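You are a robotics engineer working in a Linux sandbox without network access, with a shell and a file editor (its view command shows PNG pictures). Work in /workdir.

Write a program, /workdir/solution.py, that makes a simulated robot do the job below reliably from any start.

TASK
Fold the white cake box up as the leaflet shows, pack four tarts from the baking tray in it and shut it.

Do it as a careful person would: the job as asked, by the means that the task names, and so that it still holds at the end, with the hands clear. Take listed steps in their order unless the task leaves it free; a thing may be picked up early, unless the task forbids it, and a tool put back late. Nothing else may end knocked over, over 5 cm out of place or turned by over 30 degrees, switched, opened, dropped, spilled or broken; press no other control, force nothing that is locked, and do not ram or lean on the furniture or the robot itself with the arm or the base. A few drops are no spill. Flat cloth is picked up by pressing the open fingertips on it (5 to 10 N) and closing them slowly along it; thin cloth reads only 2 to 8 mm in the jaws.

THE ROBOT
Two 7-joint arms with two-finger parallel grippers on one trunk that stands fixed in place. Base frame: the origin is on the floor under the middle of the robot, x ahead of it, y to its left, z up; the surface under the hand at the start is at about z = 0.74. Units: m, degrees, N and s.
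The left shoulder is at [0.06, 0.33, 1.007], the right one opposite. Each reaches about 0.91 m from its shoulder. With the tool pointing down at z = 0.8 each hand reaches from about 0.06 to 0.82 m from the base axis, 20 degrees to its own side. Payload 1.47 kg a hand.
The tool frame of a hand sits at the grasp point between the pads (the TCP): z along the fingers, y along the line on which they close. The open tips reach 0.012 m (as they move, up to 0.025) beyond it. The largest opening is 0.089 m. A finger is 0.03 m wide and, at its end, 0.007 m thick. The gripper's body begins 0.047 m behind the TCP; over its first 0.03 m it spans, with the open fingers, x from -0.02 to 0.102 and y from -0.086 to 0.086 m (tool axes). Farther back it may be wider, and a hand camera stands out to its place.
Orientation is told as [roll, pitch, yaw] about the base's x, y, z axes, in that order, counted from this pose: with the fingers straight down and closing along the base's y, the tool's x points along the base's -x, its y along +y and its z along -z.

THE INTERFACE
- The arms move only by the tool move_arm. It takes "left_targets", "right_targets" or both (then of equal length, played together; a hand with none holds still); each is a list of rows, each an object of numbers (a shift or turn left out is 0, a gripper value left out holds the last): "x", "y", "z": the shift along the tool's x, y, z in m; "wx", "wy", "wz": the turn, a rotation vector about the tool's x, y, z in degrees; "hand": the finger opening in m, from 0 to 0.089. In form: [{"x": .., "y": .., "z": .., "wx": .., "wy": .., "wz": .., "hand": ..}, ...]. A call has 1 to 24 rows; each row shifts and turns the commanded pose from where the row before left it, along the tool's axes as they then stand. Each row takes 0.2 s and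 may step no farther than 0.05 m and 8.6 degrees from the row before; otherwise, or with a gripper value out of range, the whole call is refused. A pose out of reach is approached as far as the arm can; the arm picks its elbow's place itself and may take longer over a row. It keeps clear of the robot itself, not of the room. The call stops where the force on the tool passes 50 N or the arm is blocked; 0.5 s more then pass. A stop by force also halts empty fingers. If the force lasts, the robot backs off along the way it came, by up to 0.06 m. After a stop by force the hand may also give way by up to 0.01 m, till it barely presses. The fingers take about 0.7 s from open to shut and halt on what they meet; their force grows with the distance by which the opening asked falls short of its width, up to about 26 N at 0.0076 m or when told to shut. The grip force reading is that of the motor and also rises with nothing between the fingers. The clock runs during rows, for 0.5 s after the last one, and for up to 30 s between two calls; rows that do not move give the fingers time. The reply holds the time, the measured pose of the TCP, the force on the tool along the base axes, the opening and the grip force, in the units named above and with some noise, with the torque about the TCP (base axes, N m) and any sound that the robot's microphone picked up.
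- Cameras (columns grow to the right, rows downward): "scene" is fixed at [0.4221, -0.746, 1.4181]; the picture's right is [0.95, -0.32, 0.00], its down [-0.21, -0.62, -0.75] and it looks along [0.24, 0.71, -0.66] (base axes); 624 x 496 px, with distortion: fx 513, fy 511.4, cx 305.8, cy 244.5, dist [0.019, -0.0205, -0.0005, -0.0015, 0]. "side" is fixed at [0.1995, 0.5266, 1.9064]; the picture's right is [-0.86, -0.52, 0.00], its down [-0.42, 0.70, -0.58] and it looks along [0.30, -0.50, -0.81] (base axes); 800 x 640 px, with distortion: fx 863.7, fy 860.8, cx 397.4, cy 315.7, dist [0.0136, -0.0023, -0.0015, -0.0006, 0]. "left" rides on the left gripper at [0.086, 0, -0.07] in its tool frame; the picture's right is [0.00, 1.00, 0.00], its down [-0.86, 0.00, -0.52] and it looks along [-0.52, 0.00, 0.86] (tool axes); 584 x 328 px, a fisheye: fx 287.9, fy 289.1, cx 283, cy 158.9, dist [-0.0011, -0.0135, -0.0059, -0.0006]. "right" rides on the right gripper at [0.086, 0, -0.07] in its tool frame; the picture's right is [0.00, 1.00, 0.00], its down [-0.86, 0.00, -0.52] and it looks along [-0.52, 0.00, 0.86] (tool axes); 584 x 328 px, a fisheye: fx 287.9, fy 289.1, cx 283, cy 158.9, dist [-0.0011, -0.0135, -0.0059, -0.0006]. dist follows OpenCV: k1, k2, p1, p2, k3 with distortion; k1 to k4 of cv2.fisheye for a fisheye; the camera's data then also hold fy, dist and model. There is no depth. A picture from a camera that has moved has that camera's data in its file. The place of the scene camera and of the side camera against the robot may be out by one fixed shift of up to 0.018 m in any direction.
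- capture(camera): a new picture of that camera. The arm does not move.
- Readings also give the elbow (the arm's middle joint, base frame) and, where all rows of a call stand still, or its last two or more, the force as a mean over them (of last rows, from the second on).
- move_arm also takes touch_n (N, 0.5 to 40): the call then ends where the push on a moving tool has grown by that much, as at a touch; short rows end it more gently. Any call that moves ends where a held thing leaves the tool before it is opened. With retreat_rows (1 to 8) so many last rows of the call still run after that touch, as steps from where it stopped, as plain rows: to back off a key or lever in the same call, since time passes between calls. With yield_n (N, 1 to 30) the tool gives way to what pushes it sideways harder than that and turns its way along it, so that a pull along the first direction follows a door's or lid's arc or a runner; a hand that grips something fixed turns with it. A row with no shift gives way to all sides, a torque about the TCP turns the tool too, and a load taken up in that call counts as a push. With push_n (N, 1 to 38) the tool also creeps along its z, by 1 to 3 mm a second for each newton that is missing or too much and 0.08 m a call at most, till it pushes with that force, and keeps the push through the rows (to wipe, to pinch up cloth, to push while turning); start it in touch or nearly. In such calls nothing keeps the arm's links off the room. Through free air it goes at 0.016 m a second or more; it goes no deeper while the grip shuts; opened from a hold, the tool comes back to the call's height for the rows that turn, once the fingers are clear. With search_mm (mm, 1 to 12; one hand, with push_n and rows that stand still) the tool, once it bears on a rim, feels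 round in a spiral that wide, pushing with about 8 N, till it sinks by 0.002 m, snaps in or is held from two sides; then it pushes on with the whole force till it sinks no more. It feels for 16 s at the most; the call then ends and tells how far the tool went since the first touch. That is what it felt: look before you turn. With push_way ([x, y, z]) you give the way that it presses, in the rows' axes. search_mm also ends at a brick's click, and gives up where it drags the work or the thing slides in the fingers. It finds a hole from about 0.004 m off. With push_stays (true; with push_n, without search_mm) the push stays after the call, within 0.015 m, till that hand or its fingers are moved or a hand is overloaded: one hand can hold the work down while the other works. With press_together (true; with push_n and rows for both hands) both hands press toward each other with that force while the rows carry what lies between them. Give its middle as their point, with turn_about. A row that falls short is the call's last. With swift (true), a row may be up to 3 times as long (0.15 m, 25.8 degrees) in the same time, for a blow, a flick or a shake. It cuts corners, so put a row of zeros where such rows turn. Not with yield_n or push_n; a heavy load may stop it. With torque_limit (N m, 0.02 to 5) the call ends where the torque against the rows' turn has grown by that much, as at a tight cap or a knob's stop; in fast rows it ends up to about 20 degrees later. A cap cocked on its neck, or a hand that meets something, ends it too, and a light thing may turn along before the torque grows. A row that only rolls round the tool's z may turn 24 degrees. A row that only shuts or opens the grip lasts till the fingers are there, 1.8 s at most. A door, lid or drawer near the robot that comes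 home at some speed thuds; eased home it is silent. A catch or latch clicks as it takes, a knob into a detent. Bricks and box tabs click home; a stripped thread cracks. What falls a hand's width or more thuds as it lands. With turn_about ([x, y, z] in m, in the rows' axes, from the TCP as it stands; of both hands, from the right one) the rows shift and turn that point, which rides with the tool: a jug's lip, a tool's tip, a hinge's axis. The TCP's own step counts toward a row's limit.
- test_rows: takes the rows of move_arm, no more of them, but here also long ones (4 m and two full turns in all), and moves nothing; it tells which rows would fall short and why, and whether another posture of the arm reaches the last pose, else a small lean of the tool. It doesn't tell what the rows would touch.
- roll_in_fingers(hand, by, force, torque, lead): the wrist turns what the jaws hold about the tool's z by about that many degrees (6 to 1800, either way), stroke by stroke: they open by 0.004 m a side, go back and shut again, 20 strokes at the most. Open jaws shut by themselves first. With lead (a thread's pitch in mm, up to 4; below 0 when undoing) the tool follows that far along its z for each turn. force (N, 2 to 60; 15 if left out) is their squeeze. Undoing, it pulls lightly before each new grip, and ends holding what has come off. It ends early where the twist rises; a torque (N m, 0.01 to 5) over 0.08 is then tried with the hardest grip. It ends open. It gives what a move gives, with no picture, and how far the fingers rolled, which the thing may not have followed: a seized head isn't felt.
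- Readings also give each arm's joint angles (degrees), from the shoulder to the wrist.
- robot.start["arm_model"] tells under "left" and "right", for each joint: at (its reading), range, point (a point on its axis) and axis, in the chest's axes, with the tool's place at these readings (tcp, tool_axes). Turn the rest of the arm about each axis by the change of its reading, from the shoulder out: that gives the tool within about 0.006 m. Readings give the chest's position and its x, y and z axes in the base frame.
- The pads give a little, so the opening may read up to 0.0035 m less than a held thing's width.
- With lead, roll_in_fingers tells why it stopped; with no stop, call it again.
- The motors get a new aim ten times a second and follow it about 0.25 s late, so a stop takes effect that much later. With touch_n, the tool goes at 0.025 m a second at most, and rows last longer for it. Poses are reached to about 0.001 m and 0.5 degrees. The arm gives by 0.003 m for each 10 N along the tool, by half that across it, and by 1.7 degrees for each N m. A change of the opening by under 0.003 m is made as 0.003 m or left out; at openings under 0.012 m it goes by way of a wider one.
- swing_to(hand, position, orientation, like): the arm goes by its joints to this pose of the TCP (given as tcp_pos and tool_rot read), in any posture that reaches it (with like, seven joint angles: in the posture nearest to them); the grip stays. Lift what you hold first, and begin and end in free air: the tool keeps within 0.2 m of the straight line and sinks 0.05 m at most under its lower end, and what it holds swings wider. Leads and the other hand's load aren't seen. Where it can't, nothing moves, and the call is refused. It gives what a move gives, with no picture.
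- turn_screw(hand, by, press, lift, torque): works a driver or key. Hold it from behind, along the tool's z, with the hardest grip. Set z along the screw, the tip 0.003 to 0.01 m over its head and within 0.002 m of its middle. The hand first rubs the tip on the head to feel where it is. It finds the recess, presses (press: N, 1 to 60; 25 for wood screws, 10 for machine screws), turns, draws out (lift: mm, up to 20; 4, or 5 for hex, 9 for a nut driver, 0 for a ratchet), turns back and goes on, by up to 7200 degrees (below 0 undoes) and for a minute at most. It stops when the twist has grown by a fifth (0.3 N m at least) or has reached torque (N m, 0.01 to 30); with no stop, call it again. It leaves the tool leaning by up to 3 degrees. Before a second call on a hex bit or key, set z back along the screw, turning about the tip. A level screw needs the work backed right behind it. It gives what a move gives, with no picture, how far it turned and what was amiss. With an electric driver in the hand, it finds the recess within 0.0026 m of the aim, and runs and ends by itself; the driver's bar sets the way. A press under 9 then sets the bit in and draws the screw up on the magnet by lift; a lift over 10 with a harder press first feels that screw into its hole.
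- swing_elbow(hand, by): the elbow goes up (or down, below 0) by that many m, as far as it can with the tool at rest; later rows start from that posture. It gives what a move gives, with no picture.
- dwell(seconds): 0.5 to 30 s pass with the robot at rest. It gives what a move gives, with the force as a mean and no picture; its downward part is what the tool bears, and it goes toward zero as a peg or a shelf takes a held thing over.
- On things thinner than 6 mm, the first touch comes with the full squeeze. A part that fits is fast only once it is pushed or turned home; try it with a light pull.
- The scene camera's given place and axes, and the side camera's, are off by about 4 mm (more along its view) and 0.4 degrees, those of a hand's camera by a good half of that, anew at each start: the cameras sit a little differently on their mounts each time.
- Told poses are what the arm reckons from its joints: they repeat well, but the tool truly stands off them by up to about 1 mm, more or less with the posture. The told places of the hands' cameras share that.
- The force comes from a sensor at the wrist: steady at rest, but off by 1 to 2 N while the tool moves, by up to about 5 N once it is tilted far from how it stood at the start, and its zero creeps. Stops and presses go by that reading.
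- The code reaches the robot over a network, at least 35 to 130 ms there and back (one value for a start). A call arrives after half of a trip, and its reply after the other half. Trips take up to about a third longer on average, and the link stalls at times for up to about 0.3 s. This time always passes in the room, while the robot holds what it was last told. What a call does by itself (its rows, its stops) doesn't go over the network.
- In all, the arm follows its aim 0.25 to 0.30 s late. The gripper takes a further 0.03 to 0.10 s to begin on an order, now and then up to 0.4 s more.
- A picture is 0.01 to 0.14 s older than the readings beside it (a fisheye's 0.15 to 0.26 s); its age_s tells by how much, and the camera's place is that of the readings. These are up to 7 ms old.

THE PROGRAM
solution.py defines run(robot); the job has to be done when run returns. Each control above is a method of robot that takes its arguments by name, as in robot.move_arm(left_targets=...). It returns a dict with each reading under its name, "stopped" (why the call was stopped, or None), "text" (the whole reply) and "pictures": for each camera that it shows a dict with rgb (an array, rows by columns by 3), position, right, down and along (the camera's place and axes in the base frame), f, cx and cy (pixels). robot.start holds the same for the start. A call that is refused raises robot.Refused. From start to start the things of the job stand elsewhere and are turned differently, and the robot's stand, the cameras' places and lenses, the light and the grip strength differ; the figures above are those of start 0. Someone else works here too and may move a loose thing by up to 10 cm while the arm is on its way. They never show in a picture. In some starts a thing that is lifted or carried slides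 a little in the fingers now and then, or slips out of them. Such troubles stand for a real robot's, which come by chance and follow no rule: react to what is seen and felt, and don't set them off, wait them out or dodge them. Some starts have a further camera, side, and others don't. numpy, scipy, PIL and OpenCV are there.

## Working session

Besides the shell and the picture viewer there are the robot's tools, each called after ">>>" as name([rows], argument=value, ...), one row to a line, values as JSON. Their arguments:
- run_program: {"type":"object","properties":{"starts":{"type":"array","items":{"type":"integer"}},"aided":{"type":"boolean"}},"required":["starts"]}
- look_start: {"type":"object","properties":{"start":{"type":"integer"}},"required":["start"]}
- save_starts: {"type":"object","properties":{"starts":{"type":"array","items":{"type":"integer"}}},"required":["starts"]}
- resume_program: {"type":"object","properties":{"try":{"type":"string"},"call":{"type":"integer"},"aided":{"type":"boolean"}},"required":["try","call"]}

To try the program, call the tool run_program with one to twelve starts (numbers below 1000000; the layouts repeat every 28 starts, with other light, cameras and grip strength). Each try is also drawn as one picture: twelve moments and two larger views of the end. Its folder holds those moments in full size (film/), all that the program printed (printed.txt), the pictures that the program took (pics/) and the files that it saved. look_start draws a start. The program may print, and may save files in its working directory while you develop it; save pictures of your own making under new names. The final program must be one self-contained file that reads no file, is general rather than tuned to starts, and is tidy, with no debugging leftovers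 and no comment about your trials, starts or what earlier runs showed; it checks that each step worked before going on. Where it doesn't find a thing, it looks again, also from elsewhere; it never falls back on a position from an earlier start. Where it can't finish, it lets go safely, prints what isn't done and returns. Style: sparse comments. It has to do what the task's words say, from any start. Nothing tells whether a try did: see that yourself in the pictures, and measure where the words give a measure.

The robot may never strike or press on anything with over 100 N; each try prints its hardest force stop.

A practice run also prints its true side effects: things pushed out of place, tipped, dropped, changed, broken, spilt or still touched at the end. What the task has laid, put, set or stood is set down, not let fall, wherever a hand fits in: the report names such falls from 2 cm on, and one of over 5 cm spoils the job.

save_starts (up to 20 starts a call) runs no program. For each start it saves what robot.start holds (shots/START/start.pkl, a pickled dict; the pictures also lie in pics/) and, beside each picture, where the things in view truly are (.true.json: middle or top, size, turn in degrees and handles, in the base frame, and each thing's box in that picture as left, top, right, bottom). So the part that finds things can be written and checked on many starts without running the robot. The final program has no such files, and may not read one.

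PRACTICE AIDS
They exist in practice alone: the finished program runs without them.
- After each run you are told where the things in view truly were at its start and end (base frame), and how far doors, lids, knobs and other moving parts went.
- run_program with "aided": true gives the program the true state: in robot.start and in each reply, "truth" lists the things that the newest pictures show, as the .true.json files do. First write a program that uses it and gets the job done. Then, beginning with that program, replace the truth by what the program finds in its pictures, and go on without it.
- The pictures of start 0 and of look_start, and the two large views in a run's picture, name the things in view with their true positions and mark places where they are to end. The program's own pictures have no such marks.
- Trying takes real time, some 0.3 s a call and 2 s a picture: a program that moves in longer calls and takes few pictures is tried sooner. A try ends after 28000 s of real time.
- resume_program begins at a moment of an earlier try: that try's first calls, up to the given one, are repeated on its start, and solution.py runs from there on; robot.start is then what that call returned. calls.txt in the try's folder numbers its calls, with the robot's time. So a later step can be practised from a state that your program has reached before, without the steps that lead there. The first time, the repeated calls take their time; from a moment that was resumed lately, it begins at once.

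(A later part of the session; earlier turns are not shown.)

```bash
cd /workdir && ls && cat mk && cat L && cat src/a_head.py src/b_arms.py src/c_model.py
```

```text
L
M
O
__pycache__
cam.py
e.py
lib0.py
mk
mock.py
old_job.py
pics
runs
shots
solution.py
src
start0
truth.py
v
vt.py
#!/usr/bin/env python3
"""mk [final] | [from=RUN:step-words[:k]] [until=words] [trouble=n]"""
import sys,glob,pickle,re,py_compile,os
os.chdir('/workdir')
a=dict(x.split('=') if '=' in x else (x,1) for x in sys.argv[1:])
s='\n\n\n'.join(open(f).read().strip('\n') for f in sorted(glob.glob('src/[a-z]_*.py')))+'\n'
if 'final' in a:
    s=re.sub(r'(?m)^ *note(_\w+)?\(.*\n','',s)
else:
    R=None
    if 'from' in a:
        run,words,*k=a['from'].split(':'); d=glob.glob(f'runs/{run}*')[0]
        R=[x for x in pickle.load(open(d+'/steps.pkl','rb')) if words in x[1]][int(k[0]) if k else 0]; print(d[5:],R[0])
    s+=f"\n\nRESUME = {R!r}\nUNTIL = {a.get('until')!r}\nMAX_TROUBLE = {a.get('trouble',99)}\n"+open('src/dev.py').read()
open('solution.py','w').write(s); py_compile.compile('solution.py',doraise=True)
#!/bin/bash
if [ -n "$1" ]; then d=$(ls -d /workdir/runs/$1*); else d=$(ls -d /workdir/runs/* | tail -1); fi; echo $d $(date +%T) calls $(wc -l < $d/calls.txt); cat $d/log.txt
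"""Folds the white cake box, packs four tarts in it and shuts it.

Lengths are in mm and angles in degrees. The box frame lies on the table under the middle
of the box's floor, with y toward the lid and z up.
"""
import re
from collections import namedtuple

import cv2
import numpy as np
from scipy.spatial.transform import Rotation

LEFT, RIGHT = HANDS = ('left', 'right')
FINGERS_DOWN = np.diag([-1.0, 1.0, -1.0])
UP = np.array([0.0, 0.0, 1.0])
WIDE = 89.0
SHOULDER = {LEFT: np.array([60.0, 330.0, 0.0]), RIGHT: np.array([60.0, -330.0, 0.0])}
LEAST_BEARING = {LEFT: 125.0, RIGHT: -165.0}
ELBOW_UP = [70, -20, -40, 120, -15, 70, -145]
ROWS = 24
FLAT = np.array([1.0, 1.0, 0.0])


class Failure(Exception):
    """A step could not be done."""


def sin(angle):
    return np.sin(np.radians(angle))


def cos(angle):
    return np.cos(np.radians(angle))


def wrap(angle):
    return (angle + 180.0) % 360.0 - 180.0


def bearing(way):
    return np.degrees(np.arctan2(way[1], way[0]))


def distance(a, b):
    """The distance of two points as seen from above."""
    return np.hypot(a[0] - b[0], a[1] - b[1])


def turn(axis, angle):
    return Rotation.from_rotvec(np.radians(angle) * np.asarray(axis, float)).as_matrix()


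def attitude(camera, lean=0.0, toward=0.0):
    """Tool axes with the camera at one bearing and the wrist leaning toward another."""
    return turn([-sin(toward), cos(toward), 0], lean) @ turn(UP, camera - 180) @ FINGERS_DOWN


def tip_depth(width):
    """How far the fingertips reach beyond the TCP."""
    return np.interp(width, [0, 15, 30, 45, 60, 75, 89], [24.3, 25, 24.8, 23.5, 21, 17.2, 12])


class Frame:
    """An upright frame on the table."""

    def __init__(self, origin, yaw):
        self.origin = np.array(origin, float)
        self.yaw = float(yaw)
        self.axes = turn(UP, yaw)

    def world(self, points):
        return np.asarray(points, float) @ self.axes.T + self.origin

    def local(self, points):
        return (np.asarray(points, float) - self.origin) @ self.axes

    def at(self, x, y, yaw=0.0):
        return Frame(self.world([x, y, 0]), self.yaw + yaw)

    def attitude(self, camera, lean=0.0, toward=0.0):
        return self.axes @ attitude(camera, lean, toward)


class Pose:
    """A hand's state: the point between its fingertips, its axes and its opening."""

    def __init__(self, tip, axes, width=0.0):
        self.tip = np.array(tip, float)
        self.axes = axes
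        self.width = float(width)

    @property
    def tcp(self):
        return self.tip - self.axes[:, 2] * tip_depth(self.width)

    def shifted(self, shift):
        return Pose(self.tip + shift, self.axes, self.width)

    def opened(self, width):
        return Pose(self.tip, self.axes, width)

    def turned(self, pivot, axis, angle):
        spin = turn(axis, angle)
        return Pose(pivot + spin @ (self.tip - pivot), spin @ self.axes, self.width)

    def arc(self, pivot, axis, angle):
        angles = np.linspace(0, angle, int(abs(angle) / 5) + 2)[1:]
        return [self.turned(pivot, axis, a) for a in angles]

    def toward(self, other, part):
        spin = Rotation.from_matrix(self.axes.T @ other.axes).as_rotvec()
        return Pose(self.tip + part * (other.tip - self.tip),
                    self.axes @ Rotation.from_rotvec(part * spin).as_matrix(),
                    self.width + part * (other.width - self.width))
class Arms:
    """Moves the hands through absolute poses and keeps track of where they are aimed."""

    def __init__(self, robot):
        self.robot = robot
        self.reading = robot.dwell(seconds=0.5)
        self.aim = {}
        for hand in HANDS:
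            self.aim[hand] = self.measured(hand, self.opening(hand))
        self.unsure = set(HANDS)
        self.clicks = 0

    def measured(self, hand, width=None):
        width = self.aim[hand].width if width is None else np.clip(width, 0, WIDE)
        angles = self.reading[hand + '_tool_rot']
        axes = Rotation.from_euler('xyz', angles, degrees=True).as_matrix() @ FINGERS_DOWN
        tcp = 1000 * np.array(self.reading[hand + '_tcp_pos'])
        return Pose(tcp + axes[:, 2] * tip_depth(width), axes, width)

    def force(self, hand):
        return np.array(self.reading[hand + '_ft_force'])

    def opening(self, hand):
        return 1000 * self.reading[hand + '_grip_width']

    def rest(self, seconds=0.5):
        self.reading = self.robot.dwell(seconds=seconds)

    def unwind(self, hand, tcp):
        """Brings an arm into its elbow-up posture, with the fingers down."""
        try:
            self.reading = self.robot.swing_to(hand=hand, position=[v / 1000 for v in tcp],
                                               orientation=[0, 0, 0], like=ELBOW_UP)
        except self.robot.Refused:
            return False
        self.aim[hand] = self.measured(hand)
        return True

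    def move(self, paths, step=40.0, still=0, way=None, carrying=False, **options):
        """Plays equally long lists of poses; tells whether they were played to the end."""
        poses = {hand: [self.aim[hand]] for hand in paths}
        for goals in zip(*paths.values()):
            legs = {hand: (poses[hand][-1], goal) for hand, goal in zip(paths, goals)}
            count = max(self._row_count(a, b, step) for a, b in legs.values())
            for hand, (a, b) in legs.items():
                poses[hand] += [a.toward(b, (i + 1) / count) for i in range(count)]
        poses = {hand: path[1:] + path[-1:] * still for hand, path in poses.items()}
        while any(poses.values()):
            rows = {}
            for hand, path in poses.items():
                rows[hand + '_targets'] = list(map(self._row, [self.aim[hand]] + path, path[:ROWS]))
                if way is not None:
                    options['push_way'] = (self.aim[hand].axes.T @ way).tolist()
            self.reading = self.robot.move_arm(**rows, **options)
            text = self.reading['text']
            self.clicks += ''.join(re.findall('heard:.*', text)).count('click')
            cut = bool(self.reading['stopped']) or 'out of reach' in text
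            for hand, path in poses.items():
                self.aim[hand] = path[:ROWS][-1]
                if cut or 'push_n' in options:
                    regripped = any('hand' in row for row in rows[hand + '_targets'])
                    self.aim[hand] = self.measured(hand, self.opening(hand) if regripped else None)
                    self.unsure.add(hand)
            if 'passed its limit' in text:
                raise Failure('a hand met something in its way')
            # Card that slides off a pad ends a call just as a lost load does.
            slid = re.search(r'stopped in row (\d+).*left the tool', text)
            if cut and (carrying or not slid):
                return False
            played = max(1, int(slid[1]) - 1) if cut else ROWS
            poses = {hand: path[played:] for hand, path in poses.items()}
        return True

    def fly(self, paths, step=40.0):
        """A move that ends in free air, where the reading corrects the reckoned aim."""
        self.move(paths, step, still=1)
        for last_try in (False, True):
            for hand in paths:
                trust = 1.0 if hand in self.unsure else 0.4
                self.aim[hand] = self.aim[hand].toward(self.measured(hand), trust)
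                self.unsure.discard(hand)
            short = max(np.linalg.norm(self.aim[hand].tip - path[-1].tip) for hand, path in paths.items())
            if short < (12 if last_try else 4):
                return
            if not last_try:
                self.move({hand: path[-1:] for hand, path in paths.items()}, min(step, 20), still=1)
        raise Failure('a place is out of reach')

    def travel(self, goals):
        """Flies to poses, each hand bowing to its own side and turning the way its wrist can."""
        paths = {}
        for hand, goal in goals.items():
            start = self.aim[hand]
            begin, end = ((bearing(p.axes[:, 1]) + 90 - LEAST_BEARING[hand]) % 360 for p in (start, goal))
            unturned = goal.turned(goal.tip, UP, begin - end)
            bow = min(40, 0.4 * distance(start.tip, goal.tip)) * np.sign(SHOULDER[hand]) * [0, 1, 0]
            paths[hand] = []
            for part in (1 / 3, 2 / 3):
                pose = start.toward(unturned, part).shifted(bow)
                paths[hand].append(pose.turned(pose.tip, UP, part * (end - begin)))
            paths[hand].append(goal)
        self.fly(paths)

    def touch(self, hand, shift, force=3.0):
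        return not self.move({hand: [self.aim[hand].shifted(shift)]}, step=2.0, touch_n=force)

    def push(self, hand, force, way, shift=(0, 0, 0), step=2.0, still=0, **options):
        return self.move({hand: [self.aim[hand].shifted(shift)]}, step, still, way,
                         push_n=force, **options)

    @staticmethod
    def _row_count(a, b, step):
        spin = np.degrees(Rotation.from_matrix(a.axes.T @ b.axes).magnitude())
        return int(np.ceil(max(1, np.linalg.norm(b.tip - a.tip) / step - 1e-6, spin / 8,
                               np.linalg.norm(b.tcp - a.tcp) / 42, abs(b.width - a.width) / 22)))

    @staticmethod
    def _row(a, b):
        shift = a.axes.T @ (b.tcp - a.tcp) / 1000
        spin = Rotation.from_matrix(a.axes.T @ b.axes).as_rotvec(degrees=True)
        row = dict(zip(('x', 'y', 'z', 'wx', 'wy', 'wz'), [*shift.tolist(), *spin.tolist()]))
        if abs(b.width - a.width) > 1e-6:
            row['hand'] = float(np.clip(b.width, 0, WIDE)) / 1000
        return row
CARD = 2.8
HALF_X, HALF_Y, WALL = 81.6, 86.6, 43.0
EAR_Y, WING_X = 83.2, 77.2
FRONT_LENGTH, LID_LENGTH = 91.4, 163.0
SIDES = (1, -1)
TART, TART_RIM, TART_GRIP = 53.0, 23.0, 46.5


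def blank_panels():
    """The panels of the flat blank: parent, way from the crease outward, and outline."""

    def mirrored(*half):
        return [*half, *((-x, y) for x, y in reversed(half))]

    panels = {
        'floor': (None, (0, 1), mirrored((81.6, -86.6), (81.6, 86.6))),
        'front': ('floor', (0, -1), mirrored((83, -86.6), (83, -129.6))),
        'top': ('front', (0, -1), mirrored((80, -129.6), (80, -136.5))),
        'inner': ('top', (0, -1), mirrored((79.5, -136.5), (76, -178), (63, -178), (61, -181),
                                           (30, -181), (28, -178))),
        'back': ('floor', (0, 1), mirrored((82.5, 86.6), (82.5, 129.6))),
        'lid': ('back', (0, 1), mirrored((78, 129.6), (78, 292.6))),
        'flap': ('lid', (0, 1), mirrored((73, 292.6), (62, 327.5))),
    }
    for s in SIDES:
        for name, parent, way, outline in (
                ('side', 'floor', (s, 0), [(81.6, -83.2), (124.6, -83.2), (124.6, 83.2), (81.6, 83.2)]),
                ('front ear', ('side', s), (0, -1),
                 [(84.6, -83.2), (122.8, -83.2), (122.8, -119), (113, -139.5), (84.6, -139.5)]),
                ('back ear', ('side', s), (0, 1),
                 [(84.6, 83.2), (122.8, 83.2), (122.8, 113), (113, 133), (84.6, 133)]),
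                ('wing', 'lid', (s, 0),
                 [(77.2, 134), (91, 141), (99, 150), (111.8, 175), (111.8, 272), (77.2, 286)])):
            panels[name, s] = (parent, way, [(s * x, y) for x, y in outline])
    return panels


def outline_samples(outline, spacing=7.0):
    """Points along an outline with their tangents; corners come with no tangent."""
    corners = np.array([(x, y, CARD / 2) for x, y in outline])
    points, tangents = [], []
    for a, b in zip(corners, np.roll(corners, -1, axis=0)):
        length = np.linalg.norm(b - a)
        count = max(1, round(length / spacing))
        points += [a + (b - a) * i / count for i in range(count)]
        tangents += [(b - a) / length * (i > 0) for i in range(count)]
    return np.array(points), np.array(tangents)


PANELS = blank_panels()
SAMPLES = {name: outline_samples(panel[2]) for name, panel in PANELS.items()}
PANEL_ENDS = np.cumsum([len(points) for points, _ in SAMPLES.values()])


def card_shape(state):
    """Outline points, tangents and face normals of the card, placed and folded as in state."""
    placed = {None: (turn(UP, state['yaw']), np.array([state['x'], state['y'], state['z']]))}
    parts = []
    for name, (parent, way, _) in PANELS.items():
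        points, tangents = SAMPLES[name]
        axes, origin = placed[parent]
        folded = axes @ turn([way[1], -way[0], 0], state[name])
        origin = origin + (axes - folded) @ points[0]
        placed[name] = folded, origin
        parts.append([points @ folded.T + origin, tangents @ folded.T,
                      np.broadcast_to(folded[:, 2], points.shape)])
    return np.concatenate(parts, axis=1)


def card_mask(state, project, size):
    points, _, normals = card_shape(state)
    mask = np.zeros(size, np.uint8)
    for layer in (-0.5, -0.17, 0.17, 0.5):
        pixels = np.round(project(points + layer * CARD * normals) * 16).astype(np.int32)
        for outline in np.split(pixels, PANEL_ENDS[:-1]):
            cv2.fillPoly(mask, [outline], 1, shift=4)
    return mask
```

```bash
cd /workdir && cat src/d_sight.py src/e_job.py
```

```text
def lookup(image, pixels, outside=np.nan):
    pixels = np.asarray(pixels, np.float32)
    flat = pixels.reshape(len(pixels), -1, 2)
    values = cv2.remap(image.astype(np.float32, copy=False), flat, None, cv2.INTER_LINEAR,
                       borderValue=(outside,) * 3)
    return values.reshape(pixels.shape[:-1] + image.shape[2:])


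def disc(radius):
    return cv2.getStructuringElement(cv2.MORPH_ELLIPSE, (2 * radius + 1,) * 2)


def slopes(image, blur):
    smooth = cv2.GaussianBlur(image.astype(np.float32), (0, 0), blur)
    return np.nan_to_num(np.dstack(np.gradient(smooth)))


class View:
    """A picture of a hand's camera."""

    def __init__(self, hand, picture):
        self.hand = hand
        self.lens = picture
        self.rgb = cv2.GaussianBlur(np.asarray(picture['rgb'], np.float32), (0, 0), 0.7)
        self.size = self.rgb.shape[:2]
        brightness = self.rgb.max(axis=2)
        dark = (brightness < 0.36 * np.percentile(brightness, 75)).astype(np.uint8)
        self.hidden = cv2.dilate(cv2.erode(dark, disc(4)), disc(7))
        # The mat is blue in light and shade; the card and its cut edges are not.
        self.warmth = np.log((self.rgb[..., 0] + 20) / (self.rgb[..., 2] + 20))
        self.warmth[self.hidden > 0] = np.nan

    def camera(self, state):
        axes = np.array([self.lens[key] for key in ('right', 'down', 'along')]).T
        mount = np.array([state[self.hand, i] for i in range(6)])
        return 1000 * np.array(self.lens['position']) + axes @ mount[:3], axes @ turn(mount[3:], 1)

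    def project(self, state, points):
        place, axes = self.camera(state)
        seen = (points - place) @ axes
        aside = np.hypot(seen[..., 0], seen[..., 1]) + 1e-9
        angle = np.arctan2(aside, seen[..., 2])
        bent = angle * np.polyval([*self.lens['dist'][3::-1], 1], np.minimum(angle, 1.2) ** 2)
        scale, middle = [self.lens['f'], self.lens['fy']], [self.lens['cx'], self.lens['cy']]
        return seen[..., :2] * (bent / aside)[..., None] * scale + middle

    def hide(self, state, balls):
        place, _ = self.camera(state)
        ways = Rotation.create_group('I').apply([0.3, 0.1, 0.95])
        for middle, radius in balls:
            pixels = self.project(state, middle + radius * ways)
            if np.linalg.norm(middle - place) > radius and np.ptp(pixels, axis=0).max() < 900:
                cv2.fillConvexPoly(self.hidden, cv2.convexHull(pixels.astype(np.int32)), 1)
        self.warmth[self.hidden > 0] = np.nan

    def edges(self, state, reach):
        """Looks across the card's expected silhouette for the step from card to mat."""
        points, tangents, normals = card_shape(state)
        pixels = self.project(state, points)
        along = self.project(state, points + tangents) - pixels
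        scale = np.linalg.norm(along, axis=1)
        index = np.tile(np.flatnonzero(scale > 0.25), 2)
        along = along[index] / scale[index, None]
        along[len(index) // 2:] *= -1
        out = along[:, ::-1] * [1, -1]
        face = np.sum((self.project(state, points + CARD / 2 * normals) - pixels)[index] * out, axis=1)
        pixels = pixels[index] + abs(face)[:, None] * out
        mask = card_mask(state, lambda p: self.project(state, p), self.size)
        beyond = pixels[:, None] + np.array([2, 4, 6])[:, None] * out[:, None]
        free = lookup(mask | self.hidden, beyond, 1).max(axis=1) < 0.5
        if not free.any():
            return None
        index, face, pixels, along, out = (a[free] for a in (index, face, pixels, along, out))
        steps = np.arange(-reach - 2, reach + 2.1, 0.25)
        lines = pixels[:, None] + steps[:, None] * out[:, None]
        warmth = np.mean([lookup(self.warmth, lines + a * along[:, None]) for a in (-2, 0, 2)], axis=0)
        drop = np.nan_to_num(warmth[:, :-16] + warmth[:, 4:-12] - warmth[:, 12:-4] - warmth[:, 16:]) / 2
        steps = steps[8:-8]
        best = np.argmax(drop * (1 - 0.3 * (steps / reach) ** 2), axis=1)
        found = (drop[np.arange(len(best)), best] > 0.06) & (abs(steps[best]) < reach)
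        return Edges(index, np.sign(face)[:, None], out, pixels + steps[best, None] * out, found)


Edges = namedtuple('Edges', 'index face out pixels found')


def fit_card(views, state, doubts, reaches=(12, 8, 5, 3)):
    """Fits the entries of state that are in doubt; also gives the share of edges that agree."""
    keys = list(doubts)
    spread = np.array([doubts[key] for key in keys], float)
    prior = np.array([state[key] for key in keys], float)
    change = np.zeros(len(keys) + len(views))

    def changed(change):
        return {**state, **dict(zip(keys, prior + spread * change[:len(keys)]))}

    def misses(change):
        guess = changed(change)
        points, _, normals = card_shape(guess)
        parts = []
        for view, edges, bloom in zip(views, seen, change[len(keys):]):
            if edges:
                pixels = view.project(guess, points[edges.index] + CARD / 2 * edges.face * normals[edges.index])
                parts.append(np.sum((pixels - edges.pixels) * edges.out, axis=1)[edges.found] + 0.3 * (1 + bloom))
        return np.concatenate(parts)

    for reach in reaches:
        seen = [view.edges(changed(change), reach) for view in views]
        if sum(edges.found.sum() for edges in seen if edges) < 15:
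            return state, 0.0
        for _ in range(3):
            miss = misses(change)
            rates = np.array([misses(change + d) - miss for d in 0.01 * np.eye(len(change))]) / 0.01
            weights = 0.5 / (1 + (miss / (0.4 * reach)) ** 2) ** 2
            normal = rates * weights @ rates.T + np.eye(len(change))
            change -= np.linalg.solve(normal, rates * weights @ miss + change)
    expected = sum(len(edges.found) for edges in seen if edges)
    return changed(change), np.sum(abs(misses(change)) < 1.5) / max(expected, 60)


def table_grid(middle, half, cell):
    steps = np.arange(-half, half + 1) * cell
    return np.asarray(middle) + np.dstack([*np.meshgrid(steps, steps), np.zeros((len(steps),) * 2)])


def search_card(views, state, span, turns):
    """Slides and turns the card's silhouette over the table to where it matches best."""
    cell, half = 4.0, 90
    middle = np.array([state['x'], state['y'], state['z']])
    grid = table_grid(middle, half + int(span / cell), cell)
    fields = []
    for view in views:
        field = slopes(lookup(view.warmth, view.project(state, grid)), 0.8)
        fields.append(field / (np.linalg.norm(field, axis=2, keepdims=True) + np.float32(0.04)))
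    best = (-np.inf, state)
    for angle in turns:
        guess = {**state, 'yaw': state['yaw'] + angle}
        score = 0
        for view, field in zip(views, fields):
            eye = view.camera(state)[0] - middle

            def shadow(points):
                rays = points - middle - eye
                return (eye + rays * eye[2] / np.maximum(-rays[:, 2:], 20))[:, :2] / cell + half

            outline = slopes(card_mask(guess, shadow, (2 * half + 1,) * 2), 1.2)
            score = score + cv2.matchTemplate(field, outline, cv2.TM_CCORR)
        _, peak, _, (column, row) = cv2.minMaxLoc(score)
        if peak > best[0]:
            x, y, _ = grid[row + half, column + half]
            best = (peak, {**guess, 'x': x, 'y': y})
    return best[1]


def find_tarts(view, state, height):
    """Round orange rims at this height over the table."""
    place, axes = view.camera(state)
    level = state['z'] + height
    grid = table_grid(place + axes[:, 2] * (level - place[2]) / axes[2, 2], 330, 1.0)
    pixels = view.project(state, grid)
    field = slopes(lookup(view.warmth, pixels), 1.2)
    field /= np.linalg.norm(field, axis=2, keepdims=True) + np.float32(0.03)
    inside = np.hypot(*np.mgrid[-32:33, -32:33]) < TART / 2
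    rim = slopes(inside, 1.0)
    score = cv2.matchTemplate(field, rim, cv2.TM_CCORR) / np.linalg.norm(rim, axis=2).sum()
    tarts = []
    while score.max() > 0.58:
        column, row = cv2.minMaxLoc(score)[3]
        cv2.circle(score, (column, row), 30, 0, -1)
        colours = lookup(view.rgb, pixels[row:row + 65, column:column + 65])[inside]
        red, green, blue = np.nanmedian(colours, axis=0) + 20
        if red > 1.45 * blue and red > 1.12 * green:
            tarts.append(grid[row + 32, column + 32] - height * UP)
    return tarts


class Sight:
    """Keeps track of the card's place and folds with the two hand cameras."""

    MOUNTS = {(hand, i): 2.0 if i < 3 else 0.25 for hand in HANDS for i in range(6)}
    AGREEMENT = 0.62

    def __init__(self, arms):
        self.arms = arms
        self.state = dict.fromkeys([*PANELS, *self.MOUNTS, 'yaw'], 0.0)
        self.state.update(x=550.0, y=-100.0, z=740.0)
        self.slack = {}

    def views(self, hands=HANDS):
        views = []
        for hand in hands:
            view = View(hand, self.arms.robot.capture(camera=hand)['pictures'][hand])
            other = self.arms.measured(LEFT if hand == RIGHT else RIGHT)
            view.hide(self.state, [(other.tip + other.axes @ [x, 0, -z], radius) for x, z, radius in (
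                (0, 95, 56), (0, 140, 56), (0, 190, 56), (0, 240, 60), (0, 290, 70))])
            views.append(view)
        return views

    def expect(self, angles, slack=4.0):
        self.state.update(angles)
        self.slack.update(dict.fromkeys(angles, slack))

    def track(self, loose=None, span=0, turns=range(-48, 49, 4)):
        """Updates the state; loose gives ranges for folds, span how far to search if need be."""
        views = self.views()
        state, agreement = self._refine(views, self.state, loose or {})
        if span and agreement < 0.8:
            found = search_card(views, self.state, span, turns)
            state, agreement = max((state, agreement), self._refine(views, found, loose or {}),
                                   key=lambda fit: fit[1])
        if agreement > self.AGREEMENT:
            self.state = state
        note_fit(self, views, state, agreement)
        return agreement > self.AGREEMENT

    def calibrate(self, views):
        """Finds how the cameras sit on the hands from several views of the resting card."""
        doubts = {'x': 10, 'y': 10, 'z': 0.3, 'yaw': 3, **self.MOUNTS}
        state, agreement = fit_card(views, self.state, doubts, (12, 8, 5, 3, 3))
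        if agreement > 0.85:
            self.state = state
        note_fit(self, views, state, agreement)
        return agreement > 0.85

    def _refine(self, views, state, loose):
        def support(guess):
            seen = [view.edges(guess, 3) for view in views]
            return sum(2 * edges.found.sum() - len(edges.found) for edges in seen if edges)

        doubts = {'x': 10, 'y': 10, 'yaw': 3, **self.slack}
        for _ in range(2 if loose else 0):
            for name, (least, most) in loose.items():
                angles = sorted(range(least, most + 1, 3), key=lambda a: abs(a - self.state[name]))
                state = max(({**state, name: angle} for angle in angles), key=support)
            state, _ = fit_card(views, state, doubts, (12, 6))
        return fit_card(views, state, doubts)
OUTWARD = {LEFT: -90.0, RIGHT: 90.0}
CLEAR = 78.0
BLANK_MIDDLE = np.array([0.0, 62.0, 0.0])
SLOTS = ((33, 35, 0), (-33, 35, 0), (33, -31, 0), (-33, -31, 0))


class Bench:
    """What all steps share: looking, standing by, holding down and moving the card about."""

    def __init__(self, robot):
        self.arms = Arms(robot)
        self.sight = Sight(self.arms)
        self.tarts = []

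    @property
    def box(self):
        state = self.sight.state
        return Frame([state['x'], state['y'], state['z']], state['yaw'])

    @property
    def table(self):
        return self.sight.state['z']

    def rise(self, *hands, height=CLEAR):
        lifts = {hand: self.table + height - self.arms.aim[hand].tip[2] for hand in hands}
        paths = {hand: [self.arms.aim[hand].shifted(lift * UP)] for hand, lift in lifts.items() if lift > 3}
        if paths:
            self.arms.fly(paths, 25)

    def stand(self, height=CLEAR, **goals):
        self.rise(*goals, height=height)
        self.arms.travel(goals)

    def parked(self, hand):
        y = 230 if hand == LEFT else -500
        return Pose([400, y, self.table + 260], attitude(0))

    def over_box(self, y, height, camera):
        return Pose(self.box.world([0, y, height]), self.box.attitude(camera))

    def let_go(self):
        """Frees whatever the fingers hold and lifts the hands off the work."""
        for hand in HANDS:
            pose = self.arms.measured(hand, self.arms.opening(hand))
            self.arms.aim[hand] = pose
            if pose.width > 1.5:
                pose = pose.opened(min(WIDE, pose.width + 20))
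            back = max(0, self.table + 170 - pose.tip[2])
            self.arms.unsure.add(hand)
            self.arms.fly({hand: [pose, pose.shifted(-min(back, 90) * pose.axes[:, 2])]}, 15)
        self.rise(*HANDS, height=230)

    def locate(self, loose=None):
        """Finds the card from where the hands are, else from higher up and other sides."""
        if self.sight.track(loose, 130):
            return
        for x, camera in ((480, 180), (520, 0)):
            self.stand(230, left=Pose([x, 90, self.table + 270], attitude(camera)),
                       right=Pose([x, -280, self.table + 270], attitude(camera)))
            if self.sight.track(loose, 300, range(0, 360, 4)):
                return
        raise Failure('the box is not to be seen')

    def approach(self, stations, height=CLEAR, loose=None):
        """Brings the hands to poses that depend on the box, and follows it if it was moved."""
        for _ in range(4):
            before = self.box
            self.stand(height, **stations())
            self.locate(loose)
            if distance(before.origin, self.box.origin) > 35 or abs(wrap(before.yaw - self.box.yaw)) > 10:
                raise Failure('the box has moved')
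            if distance(before.origin, self.box.origin) < 8:
                return

    def holder(self, hand, x, y, z=CLEAR):
        return Pose(self.box.world([x, y, z]), self.box.attitude(OUTWARD[hand], 20, OUTWARD[hand]))

    def hold_down(self, hand, force, against=(0, 0, 0)):
        """Presses the card under the hand on the table and takes the arm's side load off it."""
        arms = self.arms
        aim = arms.aim[hand]
        arms.fly({hand: [aim.shifted(UP * (self.table + 13 - aim.tip[2]))]}, step=20)
        arms.touch(hand, -15 * UP)
        inward = (SHOULDER[hand] - aim.tip) * FLAT
        arms.push(hand, force, -UP, 0.25 * force * inward / np.linalg.norm(inward), still=3, push_stays=True)
        side = (arms.force(hand) + against) * FLAT
        if np.linalg.norm(side) > 3:
            arms.push(hand, force, -UP, 0.5 * side, still=1, push_stays=True)
        note('hold', self)

    def pinch(self, hand, pose, thickness):
        """Shuts the fingers at a pose and makes sure that they hold card of this thickness."""
        self.arms.fly({hand: [pose]}, 20)
        self.arms.move({hand: [pose.opened(0)]}, still=2)
        note('grip', self)
        if not 0.5 * thickness < self.arms.opening(hand) < thickness + 4:
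            raise Failure('the fingers missed the card')
        return pose.opened(0)

    def see_tarts(self):
        return find_tarts(self.sight.views([LEFT])[0], self.sight.state, TART_RIM)

    def survey_tarts(self, wanted):
        """Looks for the tarts outside the box, from further places while some are missing."""
        self.tarts = []
        for x, y, camera in ((560, 180, 180), (620, 330, 200), (620, 40, 200), (480, 120, 0)):
            self.stand(left=Pose([x, y, self.table + 220], attitude(camera), 68))
            for tart in self.see_tarts():
                if not self.in_box(tart) and all(distance(tart, known) > 35 for known in self.tarts):
                    self.tarts.append(tart)
            if len(self.tarts) >= wanted:
                break

    def in_box(self, point):
        return max(abs(self.box.local(point)[:2])) < HALF_X

    def free_place(self, x, y, middle, room):
        """A place for the box, its front to the left, with its middle that far from the tarts."""
        place = Frame([x, y, self.table], 180)
        while any(distance(place.world(middle), tart) < room for tart in self.tarts) and place.origin[1] > y - 90:
            place = place.at(0, 5)
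        return place

    def look_around(self):
        for hand in HANDS:
            aim = self.arms.aim[hand]
            self.arms.fly({hand: [aim.opened(0).shifted(UP * max(0, self.table + 230 - aim.tip[2]))]})
        homes = {RIGHT: (480, -220, self.table + 290), LEFT: (480, 180, self.table + 290)}
        for hand in [hand for hand in homes if not self.arms.unwind(hand, homes[hand])]:
            self.arms.unwind(hand, homes[hand])
        self.sight.slack = {'z': 8.0, **Sight.MOUNTS}
        if not self.sight.track(span=300, turns=range(0, 360, 4)):
            self.locate()
        self.survey_tarts(4)

    def slide_blank(self, goal):
        """One stroke toward the goal with fingertips pressed on the card; two hands also turn it."""
        arms = self.arms
        middle = self.box.world(BLANK_MIDDLE)
        shift = 1.12 * (goal.world(BLANK_MIDDLE) - middle) * FLAT
        error = wrap(goal.yaw - self.box.yaw)
        if np.linalg.norm(shift) > 60:
            spin, spots = 0.0, {RIGHT: middle}
            self.stand(left=self.parked(LEFT))
        else:
            spin = np.clip(1.12 * error, -56, 56)
            line = turn(UP, -error if abs(error) < 40 else -spin / 2) @ [0, 90, 0]
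            spots = {LEFT: middle + line, RIGHT: middle - line}

        def pose(hand, spot):
            axes = attitude(-OUTWARD[hand], 15, -OUTWARD[hand])
            return Pose(spot - 15 * axes[:, 0], axes)

        self.stand(**{hand: pose(hand, spot + CLEAR * UP) for hand, spot in spots.items()})
        self.locate()
        if distance(middle, self.box.world(BLANK_MIDDLE)) > 12:
            return
        arms.fly({hand: [pose(hand, spot + 16 * UP)] for hand, spot in spots.items()}, 20)
        for hand in spots:
            if not arms.touch(hand, -30 * UP):
                raise Failure('the table is not where it looks to be')
        corners = [arms.aim[hand].tip + 15 * arms.aim[hand].axes[:, 0] for hand in spots]
        self.sight.expect({'z': np.mean(corners, axis=0)[2] - CARD}, 0.2)
        note('touch', self, self.table)
        arms.move({hand: [arms.aim[hand]] for hand in spots}, still=4, way=-UP, push_n=9)
        parts = np.linspace(0, 1, 2 + int(abs(spin) / 10))[1:]
        arms.move({hand: [arms.aim[hand].shifted(p * shift + turn(UP, p * spin) @ (spot - middle) + middle - spot)
                          for p in parts] for hand, spot in spots.items()}, 8, way=-UP, push_n=9)
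        note('slid', self, shift.round(), round(spin))
        self.rise(*spots, height=130)
        yaw = self.box.yaw + spin / 1.12
        x, y, _ = middle + shift / 1.12 - turn(UP, yaw) @ BLANK_MIDDLE
        self.sight.state.update(x=x, y=y, yaw=yaw)
        self.locate()

    def place_blank(self, leeway=1.0):
        """Slides the card to where both hands reach all of it."""
        for _ in range(12):
            goal = self.free_place(492, -180, BLANK_MIDDLE, 345)
            if distance(goal.origin, self.box.origin) < 12 * leeway and abs(wrap(goal.yaw - self.box.yaw)) < 3 * leeway:
                return
            self.slide_blank(goal)
        raise Failure('the blank does not slide')

    def calibrate(self):
        self.place_blank()
        views = []
        for height, left, right in ((150, (-70, 180), (190, 180)), (110, (-90, -90), (150, 90))):
            self.stand(left=self.over_box(left[0], height, left[1]),
                       right=self.over_box(right[0], height, right[1]))
            views += self.sight.views()
        if not self.sight.calibrate(views):
            raise Failure('the views of the blank disagree')
        self.sight.slack = {}
```

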